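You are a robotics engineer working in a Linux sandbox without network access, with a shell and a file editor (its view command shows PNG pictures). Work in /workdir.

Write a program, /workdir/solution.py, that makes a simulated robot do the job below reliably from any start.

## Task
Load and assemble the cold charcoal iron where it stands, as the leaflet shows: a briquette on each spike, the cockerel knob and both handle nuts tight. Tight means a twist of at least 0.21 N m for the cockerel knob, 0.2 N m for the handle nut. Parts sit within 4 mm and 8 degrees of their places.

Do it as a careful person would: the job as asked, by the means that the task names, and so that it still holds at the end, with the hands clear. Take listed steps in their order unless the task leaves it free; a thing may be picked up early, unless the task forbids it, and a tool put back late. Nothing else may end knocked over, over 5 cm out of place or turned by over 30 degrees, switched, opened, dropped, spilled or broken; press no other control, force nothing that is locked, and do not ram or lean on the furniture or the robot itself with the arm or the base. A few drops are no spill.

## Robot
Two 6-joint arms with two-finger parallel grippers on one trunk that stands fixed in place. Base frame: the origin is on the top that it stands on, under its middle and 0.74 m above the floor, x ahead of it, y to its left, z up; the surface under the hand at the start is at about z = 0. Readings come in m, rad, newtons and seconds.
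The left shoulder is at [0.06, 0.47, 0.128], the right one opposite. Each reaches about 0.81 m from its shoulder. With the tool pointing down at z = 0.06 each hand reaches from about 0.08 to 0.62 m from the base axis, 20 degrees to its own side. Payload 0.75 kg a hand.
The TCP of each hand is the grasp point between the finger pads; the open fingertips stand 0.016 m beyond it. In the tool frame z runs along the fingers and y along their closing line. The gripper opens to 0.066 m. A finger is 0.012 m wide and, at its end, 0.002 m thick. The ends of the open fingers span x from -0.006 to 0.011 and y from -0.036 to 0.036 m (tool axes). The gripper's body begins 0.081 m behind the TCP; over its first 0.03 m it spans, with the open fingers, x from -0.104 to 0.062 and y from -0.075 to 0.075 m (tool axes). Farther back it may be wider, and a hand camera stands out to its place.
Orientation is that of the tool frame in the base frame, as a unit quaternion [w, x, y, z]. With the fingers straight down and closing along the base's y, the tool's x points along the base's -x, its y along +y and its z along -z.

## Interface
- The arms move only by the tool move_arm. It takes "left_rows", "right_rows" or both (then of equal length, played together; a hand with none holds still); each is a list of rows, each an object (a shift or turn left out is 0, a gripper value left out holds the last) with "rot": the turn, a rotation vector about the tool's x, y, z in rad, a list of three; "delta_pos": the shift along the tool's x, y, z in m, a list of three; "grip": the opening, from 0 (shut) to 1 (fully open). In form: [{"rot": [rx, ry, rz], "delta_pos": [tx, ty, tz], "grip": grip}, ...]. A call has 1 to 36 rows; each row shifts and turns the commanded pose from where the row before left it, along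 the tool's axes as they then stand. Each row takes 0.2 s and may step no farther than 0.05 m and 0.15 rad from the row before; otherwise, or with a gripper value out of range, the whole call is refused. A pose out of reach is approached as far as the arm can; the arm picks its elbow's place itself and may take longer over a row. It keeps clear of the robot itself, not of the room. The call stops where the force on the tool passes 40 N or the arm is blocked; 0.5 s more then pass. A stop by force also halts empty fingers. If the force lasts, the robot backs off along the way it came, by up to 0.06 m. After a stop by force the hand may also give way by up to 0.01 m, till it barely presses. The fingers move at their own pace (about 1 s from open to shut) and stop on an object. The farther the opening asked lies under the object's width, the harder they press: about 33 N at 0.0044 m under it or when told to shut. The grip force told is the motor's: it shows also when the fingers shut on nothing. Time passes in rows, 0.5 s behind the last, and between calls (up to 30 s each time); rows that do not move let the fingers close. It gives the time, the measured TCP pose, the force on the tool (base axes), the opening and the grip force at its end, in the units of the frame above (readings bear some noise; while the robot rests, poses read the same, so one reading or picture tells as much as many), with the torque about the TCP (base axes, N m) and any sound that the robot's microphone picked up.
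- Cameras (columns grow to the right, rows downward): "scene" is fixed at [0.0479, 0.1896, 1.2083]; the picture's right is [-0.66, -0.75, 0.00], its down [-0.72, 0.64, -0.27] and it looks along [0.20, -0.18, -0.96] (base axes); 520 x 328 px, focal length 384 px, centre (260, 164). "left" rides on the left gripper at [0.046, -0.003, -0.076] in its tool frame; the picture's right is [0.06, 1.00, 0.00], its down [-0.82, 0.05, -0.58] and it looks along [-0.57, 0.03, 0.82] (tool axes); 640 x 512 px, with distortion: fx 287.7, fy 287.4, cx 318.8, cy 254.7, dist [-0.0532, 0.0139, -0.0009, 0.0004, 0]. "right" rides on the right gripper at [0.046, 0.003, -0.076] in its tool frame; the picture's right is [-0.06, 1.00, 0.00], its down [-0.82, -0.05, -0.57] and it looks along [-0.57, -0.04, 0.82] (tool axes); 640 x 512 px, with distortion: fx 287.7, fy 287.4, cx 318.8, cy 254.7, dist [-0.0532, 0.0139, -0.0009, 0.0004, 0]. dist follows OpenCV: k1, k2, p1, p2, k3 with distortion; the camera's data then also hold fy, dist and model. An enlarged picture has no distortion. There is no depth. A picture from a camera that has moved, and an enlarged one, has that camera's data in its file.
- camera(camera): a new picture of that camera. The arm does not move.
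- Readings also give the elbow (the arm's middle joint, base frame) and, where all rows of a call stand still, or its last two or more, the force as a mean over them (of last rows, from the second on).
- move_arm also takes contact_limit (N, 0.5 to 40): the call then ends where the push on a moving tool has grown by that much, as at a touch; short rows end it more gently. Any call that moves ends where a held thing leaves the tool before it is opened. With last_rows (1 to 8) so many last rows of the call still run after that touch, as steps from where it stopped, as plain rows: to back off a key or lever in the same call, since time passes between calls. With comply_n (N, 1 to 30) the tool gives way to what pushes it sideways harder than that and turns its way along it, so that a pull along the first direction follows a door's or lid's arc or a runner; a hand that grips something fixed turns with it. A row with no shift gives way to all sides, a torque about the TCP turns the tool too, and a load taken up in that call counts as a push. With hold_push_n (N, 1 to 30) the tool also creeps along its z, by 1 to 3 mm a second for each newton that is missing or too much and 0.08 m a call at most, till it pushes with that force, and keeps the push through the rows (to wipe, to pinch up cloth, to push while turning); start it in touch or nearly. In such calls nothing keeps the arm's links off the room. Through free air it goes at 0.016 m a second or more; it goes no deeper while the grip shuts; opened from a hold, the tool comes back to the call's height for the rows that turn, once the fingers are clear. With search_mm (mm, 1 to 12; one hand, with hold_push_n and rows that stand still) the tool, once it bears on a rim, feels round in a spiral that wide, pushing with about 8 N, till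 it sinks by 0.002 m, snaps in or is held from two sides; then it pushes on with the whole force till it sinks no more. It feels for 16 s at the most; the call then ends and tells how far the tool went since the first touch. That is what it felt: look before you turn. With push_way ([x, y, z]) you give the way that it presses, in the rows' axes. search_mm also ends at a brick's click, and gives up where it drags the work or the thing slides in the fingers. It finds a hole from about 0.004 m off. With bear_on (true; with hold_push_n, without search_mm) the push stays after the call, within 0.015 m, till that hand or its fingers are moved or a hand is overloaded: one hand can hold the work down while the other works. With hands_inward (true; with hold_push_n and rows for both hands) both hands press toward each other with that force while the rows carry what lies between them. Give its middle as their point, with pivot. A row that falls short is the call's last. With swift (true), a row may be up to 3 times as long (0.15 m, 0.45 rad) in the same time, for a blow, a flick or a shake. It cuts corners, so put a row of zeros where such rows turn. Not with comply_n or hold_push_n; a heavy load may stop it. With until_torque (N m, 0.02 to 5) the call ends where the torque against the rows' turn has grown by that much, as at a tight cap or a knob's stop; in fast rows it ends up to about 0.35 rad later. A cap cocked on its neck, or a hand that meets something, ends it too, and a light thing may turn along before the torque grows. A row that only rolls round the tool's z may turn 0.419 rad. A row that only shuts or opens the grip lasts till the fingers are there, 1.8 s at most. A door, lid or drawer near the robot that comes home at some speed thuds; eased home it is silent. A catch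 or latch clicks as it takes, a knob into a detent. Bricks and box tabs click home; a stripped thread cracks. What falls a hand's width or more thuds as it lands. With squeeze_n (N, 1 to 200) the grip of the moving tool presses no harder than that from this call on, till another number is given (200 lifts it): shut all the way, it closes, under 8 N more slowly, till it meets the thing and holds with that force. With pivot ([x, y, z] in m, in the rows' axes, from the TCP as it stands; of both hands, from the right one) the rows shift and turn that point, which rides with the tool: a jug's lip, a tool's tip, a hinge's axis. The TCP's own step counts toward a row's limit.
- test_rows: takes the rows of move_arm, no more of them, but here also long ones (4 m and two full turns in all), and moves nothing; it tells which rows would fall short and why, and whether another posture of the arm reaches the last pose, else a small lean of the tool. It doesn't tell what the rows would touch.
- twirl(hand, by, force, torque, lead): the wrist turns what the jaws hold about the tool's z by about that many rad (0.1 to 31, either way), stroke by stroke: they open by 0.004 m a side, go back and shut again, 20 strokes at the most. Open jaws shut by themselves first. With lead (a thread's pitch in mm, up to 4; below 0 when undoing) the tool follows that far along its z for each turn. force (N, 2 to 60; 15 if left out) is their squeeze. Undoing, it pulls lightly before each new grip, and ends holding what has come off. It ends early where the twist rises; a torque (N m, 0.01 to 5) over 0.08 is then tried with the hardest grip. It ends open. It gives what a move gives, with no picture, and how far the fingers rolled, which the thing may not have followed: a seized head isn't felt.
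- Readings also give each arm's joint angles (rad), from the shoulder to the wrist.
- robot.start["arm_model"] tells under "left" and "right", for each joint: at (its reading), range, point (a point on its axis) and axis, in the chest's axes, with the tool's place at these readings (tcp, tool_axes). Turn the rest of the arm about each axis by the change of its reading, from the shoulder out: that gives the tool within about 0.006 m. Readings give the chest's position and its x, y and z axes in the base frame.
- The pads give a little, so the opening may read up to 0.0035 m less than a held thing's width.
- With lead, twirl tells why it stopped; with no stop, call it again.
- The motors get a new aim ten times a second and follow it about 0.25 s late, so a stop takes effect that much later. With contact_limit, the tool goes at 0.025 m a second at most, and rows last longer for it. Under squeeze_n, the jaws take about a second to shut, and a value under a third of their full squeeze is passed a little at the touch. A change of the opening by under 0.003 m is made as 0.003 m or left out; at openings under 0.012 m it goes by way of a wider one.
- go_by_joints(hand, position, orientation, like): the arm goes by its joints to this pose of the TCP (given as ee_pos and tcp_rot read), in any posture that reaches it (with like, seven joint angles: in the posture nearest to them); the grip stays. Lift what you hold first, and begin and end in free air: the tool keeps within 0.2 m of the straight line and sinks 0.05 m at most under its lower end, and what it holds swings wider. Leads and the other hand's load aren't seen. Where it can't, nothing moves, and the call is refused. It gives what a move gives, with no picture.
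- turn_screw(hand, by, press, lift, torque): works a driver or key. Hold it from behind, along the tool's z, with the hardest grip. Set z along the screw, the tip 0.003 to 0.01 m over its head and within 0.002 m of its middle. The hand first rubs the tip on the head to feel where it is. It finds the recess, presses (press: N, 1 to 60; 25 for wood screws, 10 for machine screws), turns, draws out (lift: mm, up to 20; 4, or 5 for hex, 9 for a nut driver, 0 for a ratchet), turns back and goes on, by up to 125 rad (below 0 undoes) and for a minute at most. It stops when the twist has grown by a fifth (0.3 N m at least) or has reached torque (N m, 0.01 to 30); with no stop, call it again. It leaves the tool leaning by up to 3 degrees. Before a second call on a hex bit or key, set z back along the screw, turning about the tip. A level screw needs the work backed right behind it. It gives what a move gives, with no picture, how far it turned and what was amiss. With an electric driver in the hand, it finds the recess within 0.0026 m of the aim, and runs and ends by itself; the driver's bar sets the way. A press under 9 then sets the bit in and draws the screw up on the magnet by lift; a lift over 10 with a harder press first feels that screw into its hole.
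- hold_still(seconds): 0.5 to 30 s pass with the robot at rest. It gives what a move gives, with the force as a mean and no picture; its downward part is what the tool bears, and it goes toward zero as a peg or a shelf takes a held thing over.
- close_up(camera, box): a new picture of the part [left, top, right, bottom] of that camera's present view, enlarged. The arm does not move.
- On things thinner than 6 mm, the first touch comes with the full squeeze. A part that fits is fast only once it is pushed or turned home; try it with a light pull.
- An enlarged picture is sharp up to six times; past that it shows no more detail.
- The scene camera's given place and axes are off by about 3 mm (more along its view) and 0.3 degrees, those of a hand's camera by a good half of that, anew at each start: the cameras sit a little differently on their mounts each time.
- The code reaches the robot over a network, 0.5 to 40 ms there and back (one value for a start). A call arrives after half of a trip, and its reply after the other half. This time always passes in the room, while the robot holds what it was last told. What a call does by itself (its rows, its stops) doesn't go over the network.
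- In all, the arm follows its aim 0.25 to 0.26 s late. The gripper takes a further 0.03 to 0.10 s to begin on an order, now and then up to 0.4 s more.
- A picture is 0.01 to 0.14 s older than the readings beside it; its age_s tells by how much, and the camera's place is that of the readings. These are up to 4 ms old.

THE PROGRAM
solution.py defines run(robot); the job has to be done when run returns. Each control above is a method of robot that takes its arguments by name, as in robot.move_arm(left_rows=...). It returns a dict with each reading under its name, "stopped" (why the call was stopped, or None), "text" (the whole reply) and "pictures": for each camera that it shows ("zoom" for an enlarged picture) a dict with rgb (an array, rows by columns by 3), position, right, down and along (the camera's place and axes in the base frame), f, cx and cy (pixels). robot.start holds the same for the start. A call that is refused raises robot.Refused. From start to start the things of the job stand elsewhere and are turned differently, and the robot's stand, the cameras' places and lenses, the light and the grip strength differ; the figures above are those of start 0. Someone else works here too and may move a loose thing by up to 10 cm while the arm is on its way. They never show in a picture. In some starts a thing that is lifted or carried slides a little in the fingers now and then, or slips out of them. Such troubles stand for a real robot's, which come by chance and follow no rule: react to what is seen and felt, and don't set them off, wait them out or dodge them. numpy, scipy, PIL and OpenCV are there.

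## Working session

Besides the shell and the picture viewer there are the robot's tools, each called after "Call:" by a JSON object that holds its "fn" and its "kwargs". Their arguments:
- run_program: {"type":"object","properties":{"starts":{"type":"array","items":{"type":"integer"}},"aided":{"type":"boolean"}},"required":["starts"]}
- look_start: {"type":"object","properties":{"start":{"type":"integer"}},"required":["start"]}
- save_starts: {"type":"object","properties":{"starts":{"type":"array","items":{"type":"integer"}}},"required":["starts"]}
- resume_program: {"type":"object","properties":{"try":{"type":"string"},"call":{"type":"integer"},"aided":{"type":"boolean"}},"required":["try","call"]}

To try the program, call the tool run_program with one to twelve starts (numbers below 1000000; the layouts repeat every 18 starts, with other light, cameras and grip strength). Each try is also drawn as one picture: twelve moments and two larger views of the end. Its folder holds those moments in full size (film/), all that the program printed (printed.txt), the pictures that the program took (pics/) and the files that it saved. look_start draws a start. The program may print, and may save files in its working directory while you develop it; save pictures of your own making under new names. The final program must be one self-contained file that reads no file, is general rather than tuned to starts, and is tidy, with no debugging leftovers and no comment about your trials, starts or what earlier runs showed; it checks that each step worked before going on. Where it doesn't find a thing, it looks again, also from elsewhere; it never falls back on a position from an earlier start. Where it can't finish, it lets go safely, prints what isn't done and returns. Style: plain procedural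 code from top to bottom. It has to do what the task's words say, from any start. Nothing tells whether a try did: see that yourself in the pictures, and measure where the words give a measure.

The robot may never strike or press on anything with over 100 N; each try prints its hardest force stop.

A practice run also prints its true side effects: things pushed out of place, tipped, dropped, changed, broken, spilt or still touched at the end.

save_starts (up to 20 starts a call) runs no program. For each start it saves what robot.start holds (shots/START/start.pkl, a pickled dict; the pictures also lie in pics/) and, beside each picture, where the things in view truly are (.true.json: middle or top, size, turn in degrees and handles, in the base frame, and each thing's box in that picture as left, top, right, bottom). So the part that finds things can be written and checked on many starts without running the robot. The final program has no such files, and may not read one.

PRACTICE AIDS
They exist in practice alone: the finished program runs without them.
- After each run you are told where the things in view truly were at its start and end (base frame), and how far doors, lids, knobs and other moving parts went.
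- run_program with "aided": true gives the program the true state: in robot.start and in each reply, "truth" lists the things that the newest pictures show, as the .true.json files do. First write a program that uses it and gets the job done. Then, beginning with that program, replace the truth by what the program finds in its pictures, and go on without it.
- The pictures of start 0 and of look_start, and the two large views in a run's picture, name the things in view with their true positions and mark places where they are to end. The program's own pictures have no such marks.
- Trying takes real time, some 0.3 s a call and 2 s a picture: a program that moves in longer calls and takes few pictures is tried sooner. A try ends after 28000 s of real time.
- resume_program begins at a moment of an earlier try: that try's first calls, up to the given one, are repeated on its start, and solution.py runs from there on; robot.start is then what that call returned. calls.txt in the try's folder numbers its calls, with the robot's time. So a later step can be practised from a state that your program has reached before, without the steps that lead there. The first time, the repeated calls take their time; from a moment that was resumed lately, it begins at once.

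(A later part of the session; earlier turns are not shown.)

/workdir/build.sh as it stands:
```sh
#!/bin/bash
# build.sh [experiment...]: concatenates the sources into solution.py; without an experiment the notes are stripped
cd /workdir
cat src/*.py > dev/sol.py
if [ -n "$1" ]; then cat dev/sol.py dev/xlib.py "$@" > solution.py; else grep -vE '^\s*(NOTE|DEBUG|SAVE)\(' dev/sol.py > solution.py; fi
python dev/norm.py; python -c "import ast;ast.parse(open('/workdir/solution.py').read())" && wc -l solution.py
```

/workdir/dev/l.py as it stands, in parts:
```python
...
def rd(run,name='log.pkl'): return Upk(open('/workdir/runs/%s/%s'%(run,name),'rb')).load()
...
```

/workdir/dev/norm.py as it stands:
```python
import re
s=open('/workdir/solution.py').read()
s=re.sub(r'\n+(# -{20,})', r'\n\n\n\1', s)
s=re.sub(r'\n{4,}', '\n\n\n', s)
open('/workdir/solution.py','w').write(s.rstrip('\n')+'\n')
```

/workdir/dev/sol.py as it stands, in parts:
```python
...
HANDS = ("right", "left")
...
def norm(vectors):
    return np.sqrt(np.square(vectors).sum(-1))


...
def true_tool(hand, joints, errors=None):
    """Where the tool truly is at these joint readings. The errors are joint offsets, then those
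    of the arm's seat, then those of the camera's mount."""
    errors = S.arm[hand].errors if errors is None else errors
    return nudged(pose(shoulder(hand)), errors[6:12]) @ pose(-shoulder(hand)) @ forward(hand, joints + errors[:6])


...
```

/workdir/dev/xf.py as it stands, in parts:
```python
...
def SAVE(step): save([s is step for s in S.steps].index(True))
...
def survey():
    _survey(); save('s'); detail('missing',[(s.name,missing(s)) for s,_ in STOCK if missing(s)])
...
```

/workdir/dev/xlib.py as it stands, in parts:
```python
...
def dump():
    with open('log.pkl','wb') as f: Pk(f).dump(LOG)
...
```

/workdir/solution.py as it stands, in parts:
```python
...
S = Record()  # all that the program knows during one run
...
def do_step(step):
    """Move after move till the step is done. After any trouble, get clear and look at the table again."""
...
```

```bash
cd /workdir && ls runs/037_start123 && sed -n 225,345p runs/037_start123/calls.txt | cut -c1-200
```

```text
calls.txt
film
film.png
pics
printed.txt
solution.py
225 331.2 s move_arm
226 331.9 s move_arm
227 333.1 s move_arm
228 334.2 s move_arm
229 334.2 s close_up
230 341.2 s move_arm
231 341.2 s close_up
232 342.4 s move_arm
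233 342.4 s close_up
234 343.4 s move_arm
235 344.1 s move_arm
236 345.3 s move_arm
237 346.4 s move_arm
238 348.2 s move_arm
239 349.5 s move_arm
240 349.5 s close_up
241 357.6 s move_arm
242 357.7 s close_up
243 358.5 s move_arm
244 360.0 s move_arm
245 360.9 s move_arm
246 361.7 s move_arm
247 362.4 s move_arm
248 363.5 s move_arm
249 364.7 s move_arm
250 364.7 s close_up
251 370.3 s move_arm
252 370.3 s close_up
253 371.5 s move_arm
254 372.6 s move_arm
255 374.4 s move_arm
256 375.7 s move_arm
257 381.7 s move_arm
258 381.7 s close_up
259 382.5 s move_arm
260 384.3 s move_arm
261 385.0 s move_arm
262 386.2 s move_arm
263 387.3 s move_arm
264 387.3 s close_up
265 393.8 s move_arm
266 393.8 s close_up
267 395.0 s move_arm
268 395.0 s close_up
269 396.0 s move_arm
270 396.7 s move_arm
271 397.5 s move_arm
272 398.2 s move_arm
273 398.9 s move_arm
274 399.7 s move_arm
275 400.4 s move_arm
276 401.1 s move_arm
277 401.9 s move_arm
278 403.0 s move_arm
279 404.1 s move_arm
280 405.9 s move_arm
281 407.2 s move_arm
282 407.3 s close_up
283 409.7 s move_arm
284 409.7 s close_up
285 409.7 s close_up
286 409.8 s close_up
287 409.8 s close_up
288 412.4 s move_arm
289 412.4 s close_up
290 412.4 s close_up
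291 412.5 s close_up
292 412.5 s close_up
293 419.2 s move_arm
294 426.9 s move_arm
295 428.3 s move_arm
296 428.3 s close_up
297 429.1 s move_arm
298 430.2 s move_arm
299 431.0 s move_arm
300 431.8 s move_arm
301 432.5 s move_arm
302 433.2 s move_arm
303 434.2 s move_arm
304 435.3 s move_arm
305 435.3 s close_up
306 440.4 s move_arm
307 440.4 s close_up
308 442.8 s move_arm
309 442.9 s close_up
310 443.8 s move_arm
311 444.6 s move_arm
312 445.7 s move_arm
313 446.6 s move_arm
314 446.7 s close_up
315 447.8 s move_arm
316 449.0 s move_arm
317 449.0 s close_up
318 450.1 s move_arm
319 451.8 s move_arm
320 452.7 s move_arm
321 454.0 s move_arm
322 455.7 s move_arm
323 456.8 s move_arm
324 458.2 s move_arm
325 460.0 s move_arm
326 461.2 s move_arm
327 462.5 s move_arm
328 464.2 s move_arm
329 465.3 s move_arm
330 466.6 s move_arm
331 468.3 s move_arm
332 469.5 s move_arm
333 470.7 s move_arm
334 472.4 s move_arm
335 473.6 s move_arm
336 474.8 s move_arm
337 476.6 s move_arm
338 477.9 s move_arm
339 480.6 s move_arm
340 482.3 s move_arm
341 489.1 s move_arm
```

View /workdir/runs/037_start123/film.png

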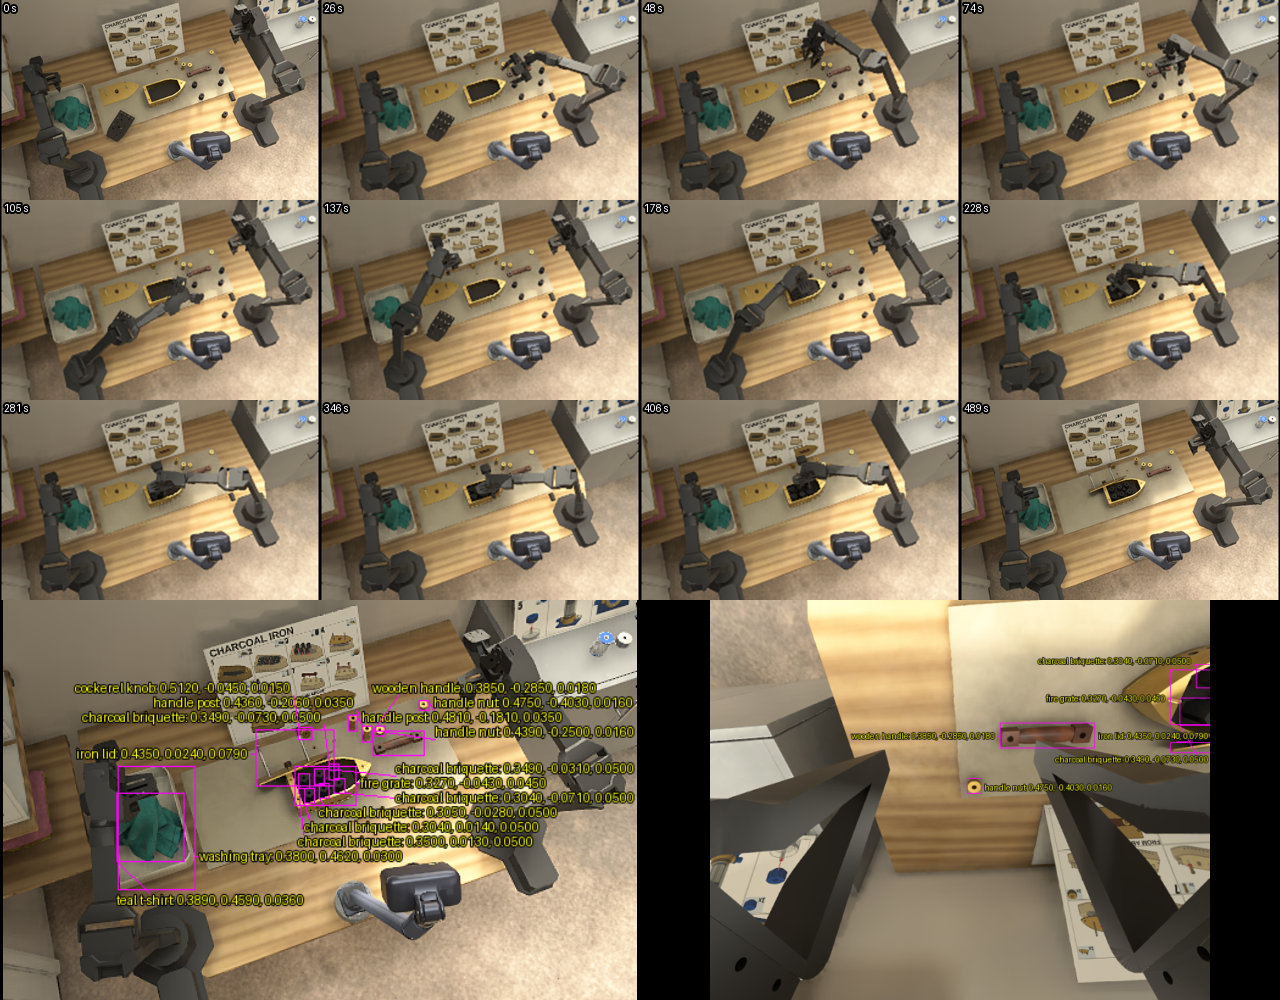

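```bash
cd /workdir && cat dev/xf.py dev/xlib.py dev/x12.py; cat dev/l.py | head -50; ls runs/037_start123/pics | tail -12; grep -l "passed its limit" runs/*/printed.txt runs/*/detail.txt 2>/dev/null
```

```text
_run=run; T0=[0]
def SAVE(step): save([s is step for s in S.steps].index(True))
_survey=survey
def survey():
    _survey(); save('s'); detail('missing',[(s.name,missing(s)) for s,_ in STOCK if missing(s)])
_pf=pictures_from
def pictures_from(hand,tool):
    P=_pf(hand,tool)
    for p in P: LOG.append(dict(tag='view',call=CALLS[0],picture=Record(**{**vars(p),'image':cv2.imencode('.jpg',p.image,[1,93])[1]})))
    return P
_la=look_again
def look_again(step,place=None):
    save('l%d'%CALLS[0]); detail('look again at',None if place is None else place*1000); _la(step,place)
def run(robot):
    t=time.time()
    try: _run(Proxy(robot))
    finally: dump(); detail('real %.0f s, cpu %.0f s'%(time.time()-t,time.process_time()))


import pickle, time, os
np.set_printoptions(precision=1, suppress=True, linewidth=200)
LOG=[]; CALLS=[0]; TAG=['']
SHAPES={s.name:s for s in (BODY,GRATE,LID,BRIQUETTE,POST,HANDLE,NUT,KNOB,BOARD,LEAFLET,TRAY,TRUNK,FINGER,PALM)}
class Pk(pickle.Pickler):
    def persistent_id(self,o):
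        if type(o) is Record and SHAPES.get(getattr(o,'name',None)) is o: return o.name
class Upk(pickle.Unpickler):
    def persistent_load(self,n): return SHAPES[n]
def dump():
    with open('log.pkl','wb') as f: Pk(f).dump(LOG)
def DEBUG(*a): pass
def dm(c): return np.r_[c[:3]*1000,c[3:]/DEG]
def say(*a): print('[%d]'%CALLS[0],*a)
def detail(*a):
    with open('detail.txt','a') as f: print('[%d]'%CALLS[0],*a,file=f)
def NOTE(kind,*a):
    if kind in('inspect','load','guide','placed'):
        t,seen,prior,p=a; hand=p.hand
        ok,jp=cv2.imencode('.jpg',p.image,[1,93])
        tool=true_tool(hand,p.joints); ref=inverse(tool) if kind=='load' else ORIGIN
        skip=[getattr(t,'part',t)]; ld=S.arm[hand].load
        oth=[thing(o.shape,ref@o.frame) for o in in_view(*skip,ld and ld.part)]+([thing(ld.shape,tool@ld.frame)] if ld and kind=='guide' else [])
        LOG.append(dict(tag=kind,call=CALLS[0],picture=Record(**{**vars(p),'image':jp}),camera=ref@camera_of(p),mount=camera_on(hand,ORIGIN),seen=thing(t.shape,seen.frame),prior=prior,support=seen.support,others=oth))
        detail(kind,t.shape.name,dm(change_to(prior,seen.frame)),'sup %.2f len %.0f'%(seen.support,seen.length*1000))
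    elif kind=='move':
        m=a[0]; detail('MOVE',m.part.shape.name,m.hand,'pitch',m.grip.pitch,'cost %.1f'%m.cost,(m.part.frame[:3,3]*1000).round(),'tilt %.0f'%(angle_between(m.part.frame[:3,2],EZ)/DEG),'FINAL' if m.final else '-> %s tilt %.0f'%((m.goal[:2,3]*1000).round(),angle_between(m.goal[:3,2],EZ)/DEG))
    else:
        detail(kind,*[dm(x) if getattr(x,'shape',0)==(6,) else x*1000 if isinstance(x,np.ndarray) else round(x*1000,1) if isinstance(x,float) else x.shape.name if isinstance(x,Record) else x for x in a])
class Proxy:
    def __init__(s,r): s._r=r; s.start=r.start; s.Refused=r.Refused
    def __getattr__(s,n):
        def call(*a,**k):
            CALLS[0]+=1; r=getattr(s._r,n)(*a,**k)
            if r.get('stopped'): detail('STOPPED',n,r['stopped'])
            if n=='twirl': detail('twirl',k,r['text'][:r['text'].find('left_ee_pos')][-400:])
            if r.get('sound'): detail('SOUND',r['sound'])
            return r
        return call
def save(name):
    with open('ck_%s.pkl'%name,'wb') as f: Pk(f).dump((CALLS[0],{k:v for k,v in vars(S).items() if k!='robot'}))
    detail('checkpoint',name)
def resume(robot,path):
    CALLS[0],st=Upk(open(path,'rb')).load()
    for k,v in st.items(): setattr(S,k,v)
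    S.robot=Proxy(robot)
_follow=follow
def follow(hand,path,touching=False,**k):
    arm=S.arm[hand]; a=arm.joints.copy(); l=arm.lead.copy(); r=_follow(hand,path,touching,**k)
    LOG.append(dict(tag='follow',call=CALLS[0],hand=hand,start=a,lead=l,path=np.array(path),end=arm.joints.copy(),touching=touching,load=arm.load and arm.load.shape.name,stopped=r['stopped'],force=r[hand+'_wrist_force'],torque=r[hand+'_wrist_torque'],width=arm.width))
    return r
CK='/workdir/runs/034_start17/ck_l329.pkl'
def begin(robot):
    resume(robot._r,CK); S.robot=robot
    for h in HANDS: take_reading(h,robot.start)
    KEEP[0]=S.steps
    for h in HANDS: S.arm[h].barred=[]
KEEP=[0]
def make_steps(): return KEEP[0]
def assemble():
    todo=[s for s in S.steps if not is_done(s)]
    look_again(todo[0],tool_now(next(h for h in HANDS if S.busy[h]))[:3,3])
    for s in todo[:1]: do_step(s)
    return
    for step in review([step for step in S.steps if step.shape not in (GRATE, BRIQUETTE)]): step.part=None
"""l.py run [first_call last_call] [kinds]: sheet of the logged fits"""
from v import *
SHAPES={s.name:s for s in (BODY,GRATE,LID,BRIQUETTE,POST,HANDLE,NUT,KNOB,BOARD,LEAFLET,TRAY,TRUNK,FINGER,PALM)}
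class Upk(pickle.Unpickler):
    def persistent_load(self,n): return SHAPES[n]
def rd(run,name='log.pkl'): return Upk(open('/workdir/runs/%s/%s'%(run,name),'rb')).load()
def unpack(e):
    p=Record(**vars(e['picture'])); p.image=cv2.imdecode(p.image,1)
    if not hasattr(S,'arm'): S.arm={}
    S.arm[p.hand]=Record(mount=e['mount'],errors=np.zeros(18)); return p
if __name__=='__main__':
    L=rd(sys.argv[1]); a,b=int(sys.argv[2]),int(sys.argv[3]); kinds=sys.argv[4].split(',') if len(sys.argv)>4 else ('inspect','load','guide','placed')
    ims=[];labs=[]
    for e in L:
        if e['tag'] in kinds and a<=e['call']<=b:
            p=unpack(e)
            try: im=found_draw(p,e['seen'],e['camera'],e['others'],0.55,2000)
            except Exception as x: im=cv2.resize(p.image,None,fx=.55,fy=.55)
            ims.append(im); labs.append('%d %s %.2f'%(e['call'],e['tag'],e['support']))
    sheet(ims[:16],'tmp/a.png',min(4,len(ims)),1,labs)
334_zoom.json
334_zoom.png
343_zoom.json
343_zoom.png
345_zoom.json
345_zoom.png
347_zoom.json
347_zoom.png
352_zoom.json
352_zoom.png
355_zoom.json
355_zoom.png
runs/022_start1/printed.txt
runs/032_start14/printed.txt
runs/032_start4/printed.txt
runs/037_start123/printed.txt
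runs/015_start0/detail.txt
runs/022_start1/detail.txt
runs/031_start38/detail.txt
runs/032_start12/detail.txt
runs/032_start14/detail.txt
runs/032_start4/detail.txt
```

```bash
cd /workdir && export OMP_NUM_THREADS=1 && cat > dev/tg1.py <<'EOF'
from l import *
import sol
np.set_printoptions(precision=2, suppress=True, linewidth=200)
for run in sys.argv[1:]:
    L=rd(run)
    try: n,st=rd(run,'ck_s.pkl')
    except Exception: continue
    for k,v in st.items(): setattr(S,k,v)
    print(run)
    for e in L:
        if e['tag']=='follow' and e['load']=='lid':
            t=true_tool(e['hand'],e['end'])
            print(e['call'],e['hand'],len(e['path']),'q',e['end'],'dq',e['end']-e['start'],'p',(t[:3,3]*1000).round(),'F',np.round(e['force'],1),'T',np.round(e['torque'],2),(e['stopped'] or '')[:50])
EOF
cd dev && python tg1.py 031_start38 032_start14 | cut -c1-260; grep -B3 -A3 "passed its limit" ../runs/031_start38/detail.txt ../runs/032_start12/detail.txt ../runs/032_start4/detail.txt | cut -c1-220
```

```text
031_start38
297 left 3 q [ 0.8   0.3   1.85 -0.51  0.81 -2.15] dq [-0.   -0.05 -0.03  0.06  0.09 -0.07] p [425. 195.  53.] F [  3.   -2.3 -15.1] T [-0.09 -0.18 -0.15] 
299 left 21 q [ 1.37  0.49  1.11 -0.5   1.49 -1.84] dq [ 0.57  0.2  -0.74  0.01  0.68  0.31] p [252. -12. 173.] F [-3.9 17.6 -9.7] T [-0.2   0.08 -0.15] 
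301 left 8 q [ 1.24  0.74  0.81 -0.49  1.48 -1.96] dq [-0.13  0.25 -0.3   0.02 -0.01 -0.12] p [333. -43. 133.] F [-7.2 21.  -9.5] T [-0.04 -0.17 -0.08] 
303 left 3 q [ 1.24  0.76  0.81 -0.47  1.48 -1.97] dq [ 0.    0.02 -0.    0.02  0.   -0.01] p [330. -45. 121.] F [-0.9  0.7 -1.5] T [ 0.35 -0.02  0.16] 
304 left 1 q [ 1.24  0.76  0.85 -0.47  1.45 -1.96] dq [-0.   -0.    0.04 -0.   -0.03  0.01] p [329. -43. 109.] F [  9.3 -27.3  -5.2] T [0.28 0.16 0.18] 
305 left 1 q [ 1.24  0.76  0.85 -0.47  1.45 -1.96] dq [-0. -0.  0. -0. -0.  0.] p [330. -43. 109.] F [  7.1 -18.1 -12.2] T [-0.17 -0.07 -0.16] 
306 left 1 q [ 1.24  0.76  0.84 -0.47  1.45 -1.96] dq [-0.   -0.   -0.   -0.    0.01 -0.  ] p [330. -43. 111.] F [ 10.8 -31.7 -11.1] T [0.19 0.16 0.11] 
307 left 1 q [ 1.24  0.76  0.85 -0.47  1.45 -1.96] dq [ 0.   -0.    0.01  0.   -0.    0.  ] p [329. -43. 111.] F [-0.2 -1.9 -2.1] T [ 0.33 -0.06  0.11] stopped in row 1 (left hand): the force on the too
308 left 1 q [ 1.24  0.76  0.84 -0.47  1.46 -1.96] dq [-0.    0.   -0.01  0.    0.01  0.  ] p [329. -43. 112.] F [-1.1  5.2 -9. ] T [ 0.04 -0.03 -0.03] 
309 left 1 q [ 1.24  0.76  0.85 -0.47  1.45 -1.95] dq [ 0.   -0.    0.01  0.   -0.01  0.  ] p [329. -43. 110.] F [  7.1 -21.4  -5.6] T [0.25 0.05 0.15] 
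310 left 1 q [ 1.24  0.76  0.84 -0.47  1.45 -1.96] dq [ 0.    0.   -0.01 -0.    0.01 -0.01] p [329. -44. 112.] F [  1.   -3.2 -12. ] T [-0.21 -0.01 -0.13] 
311 left 1 q [ 1.24  0.76  0.84 -0.47  1.45 -1.96] dq [-0. -0.  0. -0. -0.  0.] p [330. -44. 113.] F [  8.3 -24.5  -6.1] T [0.24 0.17 0.13] 
312 left 3 q [ 1.24  0.76  0.85 -0.48  1.44 -1.96] dq [ 0.    0.    0.01 -0.   -0.01  0.  ] p [330. -43. 110.] F [-0.5 -0.6 -1. ] T [0.25 0.09 0.1 ] 
313 left 1 q [ 1.24  0.77  0.85 -0.48  1.45 -1.96] dq [ 0.    0.01 -0.    0.    0.    0.  ] p [330. -43. 107.] F [-7.8 18.2 -7.8] T [-0.02 -0.02 -0.04] 
315 left 3 q [ 1.24  0.76  0.88 -0.48  1.41 -1.94] dq [-0.   -0.    0.03  0.   -0.03  0.02] p [330. -44.  99.] F [-0.3 -0.1 -1.3] T [0.29 0.16 0.15] 
316 left 2 q [ 1.24  0.76  0.88 -0.48  1.41 -1.94] dq [ 0.  0.  0. -0. -0.  0.] p [330. -44.  99.] F [-0.8  1.  -1.4] T [0.24 0.18 0.12] 
032_start14
347 left 3 q [ 0.77  0.26  1.89 -0.4   0.75 -2.05] dq [ 0.   -0.05 -0.02  0.06  0.09 -0.08] p [414. 202.  54.] F [  2.2  -2.  -14.9] T [-0.16 -0.2  -0.13] 
349 left 2 q [ 0.77  0.23  1.85 -0.38  0.82 -2.09] dq [-0.   -0.03 -0.04  0.03  0.07 -0.04] p [416. 201.  77.] F [  2.9  -1.8 -14.9] T [-0.16 -0.2  -0.11] 
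351 left 1 q [ 0.77  0.21  1.84 -0.37  0.82 -2.09] dq [-0. -0. -0.  0.  0.  0.] p [418. 198.  88.] F [-0.4  0.5 -3.1] T [-0.02  0.09  0.  ] 
353 left 1 q [ 0.77  0.21  1.84 -0.37  0.82 -2.1 ] dq [-0. -0. -0.  0.  0. -0.] p [418. 198.  90.] F [-2.8  2.8 -4.1] T [-0.21 -0.2  -0.15] 
370 left 3 q [ 0.77  0.25  1.89 -0.41  0.76 -2.04] dq [-0.   -0.05 -0.04  0.06  0.1  -0.08] p [413. 204.  57.] F [  1.6  -2.3 -14.1] T [-0.15 -0.21 -0.13] 
372 left 21 q [ 1.36  0.46  1.17 -0.39  1.43 -1.72] dq [ 0.59  0.21 -0.72  0.02  0.67  0.33] p [242.  -7. 172.] F [-2.6 16.3 -9.9] T [-0.3   0.17 -0.13] 
374 left 8 q [ 1.22  0.69  0.92 -0.37  1.4  -1.85] dq [-0.14  0.23 -0.25  0.02 -0.03 -0.13] p [324. -33. 128.] F [-6.8 21.  -9.8] T [-0.14 -0.05 -0.09] 
376 left 2 q [ 1.22  0.71  0.91 -0.37  1.4  -1.84] dq [ 0.    0.02 -0.01  0.01 -0.    0.01] p [322. -37. 120.] F [-5.6 16.5 -6.9] T [0.32 0.02 0.08] 
377 left 1 q [ 1.22  0.71  0.9  -0.36  1.4  -1.84] dq [-0.    0.   -0.    0.01  0.   -0.  ] p [321. -38. 120.] F [-1.6  2.  -5.8] T [0.22 0.01 0.06] 
378 left 3 q [ 1.22  0.73  0.9  -0.36  1.4  -1.83] dq [-0.    0.02 -0.   -0.   -0.    0.01] p [323. -38. 109.] F [-5.8 14.3  0.3] T [-0.36  0.06 -0.05] 
379 left 1 q [ 1.22  0.73  0.9  -0.36  1.4  -1.83] dq [ 0.  0. -0. -0. -0.  0.] p [323. -38. 109.] F [-3.8  5.3  4.1] T [0.   0.16 0.07] 
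381 left 2 q [ 1.22  0.73  0.89 -0.36  1.41 -1.85] dq [ 0.   -0.   -0.01 -0.    0.01 -0.02] p [322. -40. 114.] F [  8.4 -25.6  -6.1] T [0.25 0.18 0.11] 
383 left 2 q [ 1.22  0.73  0.88 -0.35  1.43 -1.84] dq [-0.   -0.   -0.01  0.01  0.02  0.01] p [321. -39. 119.] F [  2.7  -5.5 -12.2] T [-0.23 -0.06 -0.12] 
384 left 1 q [ 1.22  0.73  0.88 -0.35  1.42 -1.83] dq [-0.   -0.    0.01 -0.   -0.    0.01] p [321. -38. 118.] F [  8.1 -23.6  -4.4] T [0.23 0.27 0.07] 
385 left 1 q [ 1.22  0.73  0.88 -0.35  1.42 -1.83] dq [-0. -0.  0. -0.  0.  0.] p [321. -38. 118.] F [  6.2 -17.1  -4.6] T [0.15 0.23 0.06] 
386 left 1 q [ 1.22  0.72  0.88 -0.36  1.43 -1.83] dq [ 0. -0.  0. -0.  0. -0.] p [322. -37. 118.] F [ 1.4 -3.  -9.7] T [-0.29  0.11 -0.1 ] 
387 left 1 q [ 1.22  0.72  0.88 -0.36  1.42 -1.83] dq [-0. -0. -0. -0. -0. -0.] p [322. -38. 119.] F [  4.3 -11.9  -5.3] T [0.31 0.05 0.1 ] 
388 left 1 q [ 1.22  0.72  0.88 -0.36  1.42 -1.83] dq [-0.  0.  0. -0. -0.  0.] p [322. -38. 118.] F [ 2.7 -6.6 -9. ] T [-0.19 -0.12 -0.09] 
389 left 1 q [ 1.22  0.72  0.88 -0.36  1.42 -1.83] dq [ 0. -0. -0. -0.  0.  0.] p [322. -37. 118.] F [ 3.5 -8.4 -8.5] T [-0.16 -0.15 -0.06] 
390 left 1 q [ 1.22  0.72  0.88 -0.35  1.42 -1.83] dq [-0.   -0.   -0.    0.01  0.    0.  ] p [321. -38. 119.] F [ -1.5   4.5 -10.6] T [-0.2  -0.19 -0.12] 
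391 left 1 q [ 1.22  0.72  0.89 -0.35  1.42 -1.83] dq [-0.   -0.    0.01 -0.   -0.01 -0.  ] p [321. -39. 118.] F [  8.1 -23.   -3.8] T [0.2  0.22 0.13] 
392 left 3 q [ 1.22  0.73  0.89 -0.35  1.42 -1.83] dq [ 0.  0.  0.  0.  0. -0.] p [320. -38. 115.] F [-3.6  7.9 -3.8] T [ 0.26 -0.03  0.1 ] 
393 left 1 q [ 1.22  0.73  0.89 -0.35  1.42 -1.83] dq [-0.  0.  0. -0. -0.  0.] p [321. -38. 113.] F [-2.9 10.  -4.3] T [ 0.19 -0.02  0.07] 
395 left 2 q [ 1.22  0.73  0.87 -0.35  1.44 -1.83] dq [ 0.    0.   -0.02  0.    0.02 -0.01] p [321. -37. 119.] F [ -1.9   4.3 -11.4] T [-0.3   0.03 -0.1 ] 
397 left 1 q [ 1.22  0.72  0.89 -0.35  1.42 -1.83] dq [-0.   -0.01  0.02 -0.01 -0.02  0.  ] p [321. -36. 116.] F [ 12.3 -32.9  -5.4] T [0.18 0.26 0.06] 
398 left 1 q [ 1.22  0.72  0.89 -0.36  1.42 -1.83] dq [-0.   -0.    0.   -0.   -0.01 -0.  ] p [322. -38. 117.] F [  4.4 -12.7  -6.8] T [0.29 0.27 0.1 ] 
399 left 3 q [ 1.22  0.73  0.89 -0.36  1.42 -1.83] dq [-0.    0.01  0.   -0.    0.   -0.  ] p [323. -37. 114.] F [-5.9 11.9 -5.2] T [ 0.14 -0.03  0.02] 
400 left 1 q [ 1.22  0.73  0.89 -0.36  1.42 -1.83] dq [-0.  0. -0.  0. -0. -0.] p [323. -37. 113.] F [-3.8  8.6 -4.7] T [ 0.11 -0.03  0.04] 
402 left 2 q [ 1.22  0.73  0.88 -0.36  1.43 -1.84] dq [-0.   -0.   -0.01  0.    0.02 -0.01] p [323. -36. 118.] F [  0.3  -2.6 -12.6] T [-0.2  -0.11 -0.07] 
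404 left 1 q [ 1.22  0.73  0.87 -0.35  1.43 -1.83] dq [ 0.   -0.   -0.01  0.01 -0.    0.01] p [321. -38. 120.] F [  4.5 -11.  -11.3] T [ 0.18 -0.02  0.05] 
405 left 1 q [ 1.22  0.73  0.87 -0.34  1.42 -1.83] dq [-0.   -0.    0.    0.01 -0.01  0.  ] p [321. -40. 118.] F [  9.5 -23.9  -3.2] T [ 0.35 -0.01  0.08] 
406 left 1 q [ 1.22  0.73  0.87 -0.34  1.42 -1.83] dq [ 0. -0.  0.  0.  0.  0.] p [321. -40. 118.] F [  5.9 -17.5  -6.3] T [-0.07  0.13 -0.01] 
407 left 1 q [ 1.22  0.73  0.87 -0.34  1.43 -1.84] dq [-0.   -0.   -0.    0.    0.01 -0.01] p [320. -38. 120.] F [ 2.3 -6.  -9.1] T [-0.24  0.04 -0.09] 
408 left 1 q [ 1.22  0.73  0.87 -0.35  1.43 -1.83] dq [ 0.    0.   -0.   -0.01 -0.    0.  ] p [322. -38. 121.] F [  3.7 -11.   -4.9] T [0.22 0.25 0.09] 
409 left 1 q [ 1.22  0.73  0.87 -0.35  1.43 -1.84] dq [ 0.   -0.   -0.    0.01 -0.01 -0.  ] p [321. -40. 121.] F [  7.2 -20.2  -3.3] T [0.29 0.03 0.1 ] 
410 left 1 q [ 1.22  0.73  0.87 -0.35  1.43 -1.84] dq [ 0. -0.  0. -0. -0.  0.] p [321. -39. 120.] F [  6.9 -18.3  -5.7] T [ 0.1  -0.08 -0.02] 
411 left 1 q [ 1.22  0.72  0.87 -0.34  1.43 -1.84] dq [-0. -0. -0.  0.  0.  0.] p [321. -39. 120.] F [  4.  -10.8  -7.6] T [-0.13 -0.11 -0.08] 
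412 left 1 q [ 1.22  0.72  0.87 -0.35  1.43 -1.83] dq [ 0.   -0.    0.   -0.   -0.    0.01] p [321. -39. 120.] F [  5.9 -16.2  -5.3] T [-0.08  0.19 -0.06] 
413 left 3 q [ 1.22  0.74  0.87 -0.35  1.43 -1.83] dq [-0.    0.02 -0.   -0.    0.    0.  ] p [321. -38. 112.] F [-7.9 21.1 -9.4] T [-0.13  0.14 -0.04] 
414 left 1 q [ 1.22  0.74  0.87 -0.35  1.43 -1.83] dq [ 0.  0. -0.  0.  0. -0.] p [321. -38. 111.] F [-3.4  8.3 -6. ] T [-0.01 -0.12 -0.02] 
416 left 2 q [ 1.22  0.74  0.85 -0.35  1.45 -1.84] dq [-0.   -0.   -0.02 -0.    0.02 -0.01] p [322. -38. 118.] F [  6.3 -13.4 -13.6] T [-0.34  0.1  -0.1 ] 
418 left 1 q [ 1.22  0.74  0.87 -0.34  1.44 -1.84] dq [-0.    0.    0.02  0.   -0.01  0.01] p [321. -38. 112.] F [-4.7 16.2 -7.6] T [-0.19 -0.15 -0.07] stopped in row 1 (left hand): the force on the too
419 left 1 q [ 1.22  0.74  0.87 -0.34  1.44 -1.84] dq [-0.  0. -0.  0. -0. -0.] p [321. -38. 112.] F [-5.2 14.6 -7.2] T [-0.17 -0.16 -0.05] 
420 left 2 q [ 1.22  0.74  0.81 -0.34  1.5  -1.87] dq [-0.   -0.   -0.06  0.    0.06 -0.03] p [321. -37. 130.] F [ -4.8  14.8 -10.8] T [-0.27 -0.17 -0.08] 
421 left 26 q [ 1.18  0.73  0.87 -0.33  1.46 -1.87] dq [-0.03 -0.01  0.07  0.01 -0.03 -0.01] p [334. -24. 115.] F [-6.5 18.4 -6.7] T [-0.48 -0.18 -0.04] stopped in row 5 (left hand): the force on the too
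422 left 1 q [ 1.18  0.73  0.87 -0.33  1.46 -1.87] dq [ 0.  0. -0.  0.  0.  0.] p [333. -24. 115.] F [-7.2 18.4 -5.5] T [-0.47 -0.14 -0.06] 
423 left 2 q [ 1.19  0.74  0.8  -0.33  1.53 -1.91] dq [ 0.01  0.   -0.07  0.    0.07 -0.03] p [330. -27. 133.] F [ -8.   21.3 -10.1] T [-0.23 -0.2  -0.1 ] 
424 left 25 q [ 0.77  0.24  1.88 -0.41  0.78 -2.05] dq [-0.42 -0.49  1.08 -0.08 -0.75 -0.14] p [414. 203.  65.] F [ 0.1 -0.6 -0.1] T [0.18 0.27 0.16] 
425 left 8 q [ 0.77  0.31  1.92 -0.47  0.68 -1.96] dq [ 0.    0.06  0.04 -0.06 -0.09  0.09] p [415. 202.  31.] F [-5.2  3.  14.2] T [0.21 0.28 0.23] 
../runs/031_start38/detail.txt-[298] load lid [ 0.3  0.1  0.6 -0.6  1.  -0.2] sup 1.00 len 506
../runs/031_start38/detail.txt-[300] guide body [ 0.2 -0.   0.   0.   0.   0.1] sup 0.98 len 411
../runs/031_start38/detail.txt-[302] load lid [ 0.  0. -0.  0.  0. -0.] sup 1.00 len 506
../runs/031_start38/detail.txt:[307] STOPPED move_arm stopped in row 1 (left hand): the force on the tool passed its limit at 40 N (the readings are from after the stop); the commanded pose is now the measured one
../runs/031_start38/detail.txt-[313] entry lid [-0.1 -0.1  2.9] [ 0.3  0.2 -3.7]
../runs/031_start38/detail.txt-[314] load lid [-0. -0. -0.  0. -0.  0.] sup 1.00 len 506
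../runs/031_start38/detail.txt-[316] seat lid [ 0.9 -0.1  3.5 -0.2 -0.2  0.2]
--
../runs/032_start12/detail.txt-[678] seat handle [-1.2 -1.2 17.3  1.5 -0.7  0. ]
../runs/032_start12/detail.txt-[679] load handle [ 0.1  0.   0.1 -0.   1.6  0. ] sup 0.98 len 287
../runs/032_start12/detail.txt-[681] load handle [-1.2 -0.2  3.7  1.   5.5  0.8] sup 0.98 len 292
../runs/032_start12/detail.txt:[683] STOPPED move_arm stopped in row 1 (right hand): the force on the tool passed its limit at 40 N (the readings are from after the stop); the commanded pose is now the measured one
../runs/032_start12/detail.txt-[692] entry handle [-0.7 -0.2  2.5] [ 0.7  0.1 -3.3]
../runs/032_start12/detail.txt-[693] load handle [ 0.6 -0.1  1.3  0.6  7.7  0. ] sup 0.98 len 279
../runs/032_start12/detail.txt-[695] load handle [ 0.  -0.  -0.1  0.1  0.  -0. ] sup 0.97 len 279
--
../runs/032_start4/detail.txt-[352] load lid [-0.2  0.1  0.2  0.2  0.6 -0.3] sup 1.00 len 512
../runs/032_start4/detail.txt-[354] guide body [-0.3 -0.2 -0.  -0.   0.  -0. ] sup 0.98 len 374
../runs/032_start4/detail.txt-[356] load lid [ 0.  0.  0.  0. -0. -0.] sup 0.99 len 512
../runs/032_start4/detail.txt:[359] STOPPED move_arm stopped in row 1 (left hand): the force on the tool passed its limit at 40 N (the readings are from after the stop); the commanded pose is now the measured one
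../runs/032_start4/detail.txt-[367] entry lid [0.5 0.1 0.3] [-0.7  0.4 -2. ]
../runs/032_start4/detail.txt-[368] load lid [-0.1 -0.   0.   0.   0.  -0.1] sup 0.99 len 512
../runs/032_start4/detail.txt-[370] load lid [-0.1  0.  -0.1  0.5 -0.  -0.8] sup 0.99 len 510
../runs/032_start4/detail.txt:[371] STOPPED move_arm stopped in row 1 (left hand): the force on the tool passed its limit at 40 N (the readings are from after the stop); the commanded pose is now the measured one
../runs/032_start4/detail.txt:[371] TROUBLE stopped in row 1 (left hand): the force on the tool passed its limit at 40 N (the readings are from after the stop); the commanded pose is now the measured one
../runs/032_start4/detail.txt-[377] checkpoint l377
../runs/032_start4/detail.txt-[377] look again at [424.9 190.5  32.2]
../runs/032_start4/detail.txt-[387] looked 0 []
```

```bash
cd /workdir/dev && export OMP_NUM_THREADS=1 && cat > tg2.py <<'EOF'
from l import *
import sol
rows=[]
for d in sorted(glob.glob('/workdir/runs/03[0-4]_start*')+glob.glob('/workdir/runs/028_start*')):
    run=d.split('/')[-1]
    try: L=rd(run)
    except Exception: continue
    for e in L:
        if e['tag']=='follow':
            rows.append((run,e['hand'],e['load'],e['start'],e['end'],np.array(e['force']),e['stopped'],len(e['path']),e['path'],e['lead']))
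pickle.dump(rows,open('/workdir/tmp/follows.pkl','wb'))
for key in ('lid','grate','handle',None):
  for hand in HANDS:
    R=[r for r in rows if r[2]==key and r[1]==hand]
    if not R: continue
    out=[]
    for lo in np.arange(0.4,1.4,0.1):
        F=[norm(r[5]) for r in R if lo<=r[4][2]<lo+0.1]
        out.append('%.1f:%3d %2.0f'%(lo,len(F),max(F,default=0)))
    print(key,hand,' | '.join(out))
for r in rows:
    if r[6] and 'limit' in r[6]: print(r[0],r[1],r[2],r[3].round(2),(r[8][-1]-r[3]).round(3),r[7],r[6][:18])
EOF
python tg2.py
```

```text
lid left 0.4:  0  0 | 0.5:  0  0 | 0.6:  0  0 | 0.7:  3 25 | 0.8:299 36 | 0.9:213 31 | 1.0: 23 21 | 1.1: 93 22 | 1.2:  7 21 | 1.3: 10 20
grate left 0.4:  0  0 | 0.5: 11 30 | 0.6:  9 28 | 0.7: 14 32 | 0.8: 70 30 | 0.9:187 28 | 1.0:223 28 | 1.1: 70 24 | 1.2: 14 19 | 1.3:  2 16
handle right 0.4:  0  0 | 0.5:  0  0 | 0.6:  6 26 | 0.7: 25 26 | 0.8:202 27 | 0.9:211 25 | 1.0:263 30 | 1.1: 82 31 | 1.2:  6 21 | 1.3:  7 17
None right 0.4:  1 24 | 0.5: 24 26 | 0.6: 73 30 | 0.7: 97 28 | 0.8:132 25 | 0.9:427 24 | 1.0:330 24 | 1.1:581 24 | 1.2:2483 21 | 1.3:717 19
None left 0.4:  2 12 | 0.5: 50 27 | 0.6:244 30 | 0.7:1524 29 | 0.8:1211 27 | 0.9:167 26 | 1.0:218 24 | 1.1: 75 22 | 1.2:533 19 | 1.3:210 19
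031_start38 left lid [ 1.24  0.76  0.84 -0.47  1.45 -1.96] [ 0.   -0.01 -0.    0.   -0.    0.  ] 1 stopped in row 1 (
032_start12 right handle [ 1.07  0.4   1.17  0.2   1.34 -0.55] [-0.   -0.03  0.02  0.   -0.02 -0.  ] 1 stopped in row 1 (
032_start14 left lid [ 1.22  0.74  0.85 -0.35  1.45 -1.84] [ 0.   -0.02  0.04 -0.   -0.03  0.01] 1 stopped in row 1 (
032_start14 left lid [ 1.22  0.74  0.81 -0.34  1.5  -1.87] [-0.44 -0.52  1.07 -0.06 -0.72 -0.19] 26 stopped in row 5 (
032_start4 left lid [ 1.21  0.73  0.9  -0.4   1.42 -1.85] [ 0.   -0.01 -0.    0.    0.    0.01] 1 stopped in row 1 (
032_start4 left lid [ 1.22  0.73  0.88 -0.4   1.45 -1.86] [-0.01 -0.01  0.01  0.   -0.02 -0.01] 1 stopped in row 1 (
```

```bash
cd /workdir && python - <<'EOF'
import cv2,numpy as np
ims=[cv2.imread('runs/037_start123/pics/%d_zoom.png'%k) for k in (345,347,352,355)]
ims=[cv2.resize(i,(640,512)) for i in ims]
cv2.imwrite('tmp/a.png',np.vstack([np.hstack(ims[:2]),np.hstack(ims[2:])]))
EOF
```

```text
(no output)
```

View /workdir/tmp/a.png

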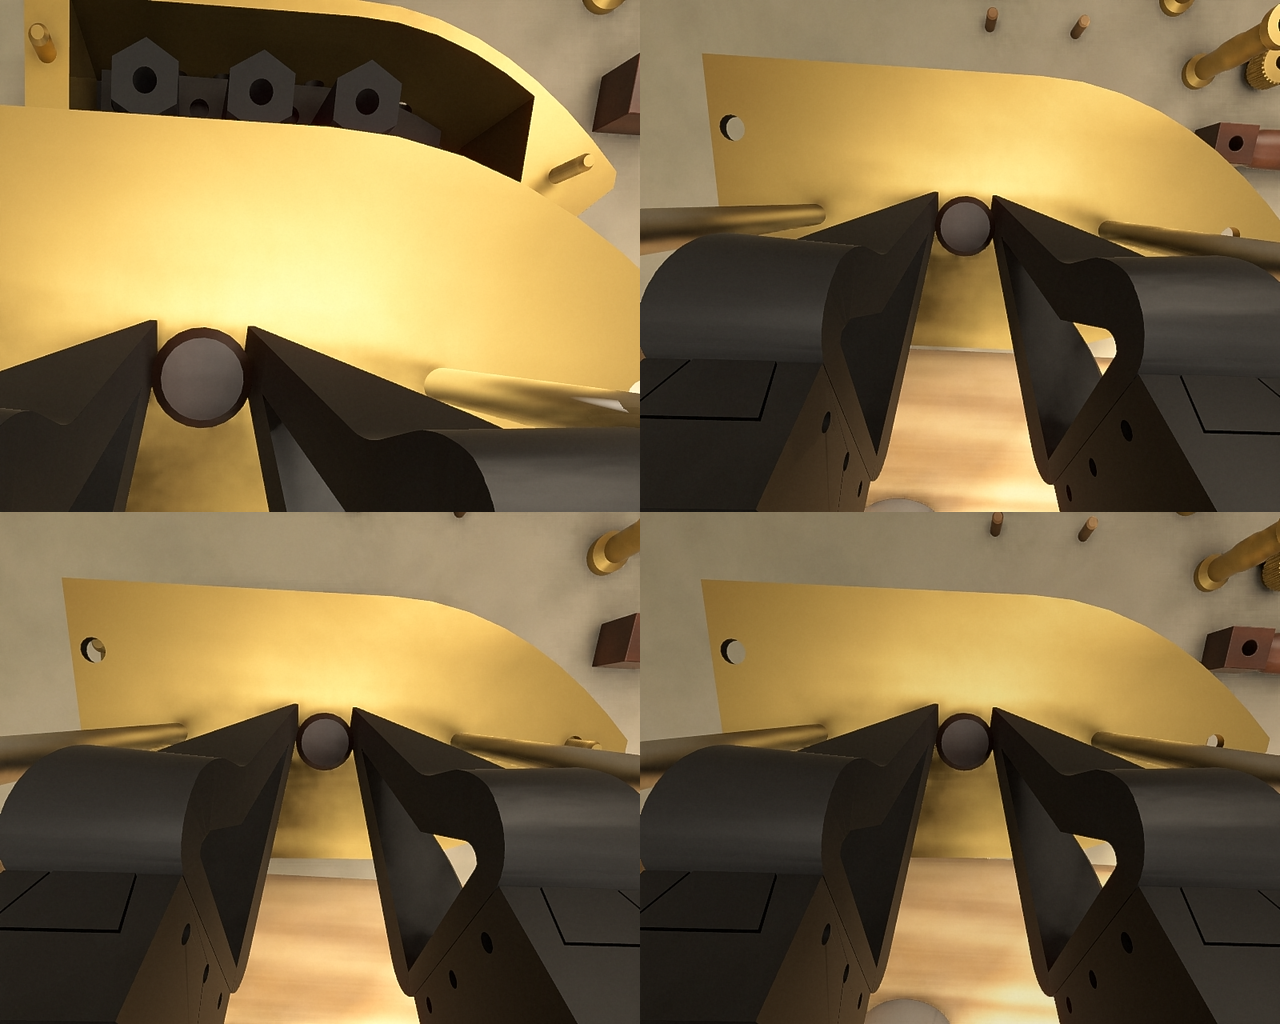

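```bash
cd /workdir && cp solution.py bak9/solution_037.py && grep -n "SAVE\|NOTE" src/*.py | cut -c1-150 && cat > dev/x13.py <<'EOF'
def assemble():
    survey()
    for step in S.steps[:8]:
        do_step(step); SAVE(step)
EOF
./build.sh dev/x13.py dev/xf.py
```

```text
src/80_handle.py:38:    NOTE("inspect", part, seen, part.frame, picture)
src/80_handle.py:58:    NOTE("load", load, seen, load.frame, picture)
src/80_handle.py:100:    NOTE("grip", part, miss, off, arm.width)
src/80_handle.py:138:    NOTE("down", part, change_to(tool, tool_now(hand)))
src/80_handle.py:189:    NOTE("guide", face, seen, face.frame, picture)
src/80_handle.py:246:        NOTE("entry", part, carry(tool_now(hand), tip) - carry(tool, tip) - EZ * step.depth)
src/80_handle.py:251:            NOTE("seat", part, change_to(tool, tool_now(hand)))
src/80_handle.py:270:    NOTE("placed", part, seen, seat, picture)
src/85_screw.py:43:    NOTE("inspect", part, seen, part.frame, picture)
src/85_screw.py:62:    NOTE("tighten", str(np.round(twists, 2).tolist()), change_to(pose(place), tool_now(hand))[:3] @ tool_now(hand)[:3, :3], "%.1f" 
src/85_screw.py:101:            NOTE("turns %.2f" % turns, height)
src/88_recover.py:42:    NOTE("iron", change_to(face.frame, best.frame), "%.2f" % best.support, best.length)
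src/88_recover.py:54:            NOTE("forget", part, part.frame[:3, 3], "%.2f" % seen.support)
src/88_recover.py:65:    NOTE("in seat", step.name, change_to(seat_of(step), seen.frame), "%.2f" % seen.support, seen.length)
src/88_recover.py:85:        NOTE("looked", index, str([(shape.name, missing(shape)) for shape, _ in STOCK if missing(shape)]))
src/90_main.py:37:    NOTE("move", move)
src/90_main.py:67:            NOTE("TROUBLE", str(trouble))
src/90_main.py:84:        NOTE("review", step.name, change_to(seat_of(step), seen.frame)[:3], "%.2f" % seen.support, seen.length)
src/90_main.py:101:        SAVE(step)
2108 solution.py
```

Call:
{"fn": "run_program", "kwargs": {"starts": [123]}}

```text
start 123: the program ran to its end; ended at 1865 s after 1451 calls; force stops 0; side effects: none; picture: runs/038_start123/film.png
truly, at the start (base frame, m): fire grate middle [0.226, 0.237, 0.033], turned 131.0 degrees; charcoal briquette middle [0.231, -0.233, 0.029], turned -145.0 degrees; charcoal briquette middle [0.094, -0.312, 0.021], turned 145.0 degrees; charcoal briquette middle [0.178, -0.398, 0.012], turned 52.0 degrees; charcoal briquette middle [0.31, -0.225, 0.029], turned -90.0 degrees; charcoal briquette middle [0.341, -0.405, 0.029], turned -159.0 degrees; charcoal briquette middle [0.272, -0.369, 0.029], turned -93.0 degrees; iron lid middle [0.422, 0.177, 0.056], turned -90.0 degrees; handle post middle [0.481, -0.181, 0.036], turned -64.0 degrees; handle post middle [0.436, -0.206, 0.036], turned -104.0 degrees; wooden handle middle [0.385, -0.285, 0.018], turned -90.0 degrees; cockerel knob middle [0.512, -0.045, 0.015], turned 86.0 degrees; handle nut middle [0.439, -0.25, 0.016], turned 52.0 degrees; handle nut middle [0.475, -0.403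, 0.016], turned -141.0 degrees; teal t-shirt middle [0.389, 0.459, 0.036], its own corners (two of the hem, then the upper outer ends) [[0.385, 0.538, 0.005], [0.393, 0.466, 0.005], [0.291, 0.41, 0.005], [0.466, 0.514, 0.005]], the middle of its top edge [0.366, 0.375, 0.009], 21% lying open; washing tray middle [0.38, 0.462, 0.03], turned -90.0 degrees
truly, at the end (base frame, m): fire grate middle [0.325, -0.04, 0.045], turned -90.0 degrees; charcoal briquette middle [0.349, 0.017, 0.05], turned -150.0 degrees; charcoal briquette middle [0.06, -0.341, 0.012], turned 135.0 degrees; charcoal briquette middle [0.302, -0.07, 0.05], turned 90.0 degrees; charcoal briquette middle [0.302, 0.015, 0.05], turned -30.0 degrees; charcoal briquette middle [0.349, -0.027, 0.05], turned -151.0 degrees; charcoal briquette middle [0.302, -0.025, 0.05], turned -90.0 degrees; iron lid middle [0.422, 0.177, 0.056], turned -90.0 degrees; handle post middle [0.481, -0.181, 0.036], turned -64.0 degrees; handle post middle [0.436, -0.206, 0.036], turned -104.0 degrees; wooden handle middle [0.385, -0.285, 0.018], turned -90.0 degrees; cockerel knob middle [0.512, -0.045, 0.015], turned 86.0 degrees; handle nut middle [0.439, -0.25, 0.016], turned 52.0 degrees; handle nut middle [0.475, -0.403, 0.016], turned -141.0 degrees; teal t-shirt middle [0.389, 0.459, 0.036], its own corners (two of the hem, then the upper outer ends) [[0.385, 0.538, 0.005], [0.393, 0.466, 0.005], [0.291, 0.41, 0.005], [0.466, 0.514, 0.005]], the middle of its top edge [0.366, 0.375, 0.009], 21% lying open; washing tray middle [0.38, 0.462, 0.03], turned -90.0 degrees
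briquette 1: stopped in row 1 (right hand): the held thing left the tool; the commanded pose is now the measured one
briquette 6: no way to take a briquette
briquette 6: no way to take a briquette
briquette 6: no way to take a briquette
briquette 6: no way to take a briquette
briquette 6: no way to take a briquette
briquette 6: no way to take a briquette
briquette 6: no way to take a briquette
briquette 6: no way to take a briquette
Giving up: the briquette 6 could not be fitted
Not done: briquette 6, lid, cockerel knob, rear post, front post, handle, rear nut, front nut
```

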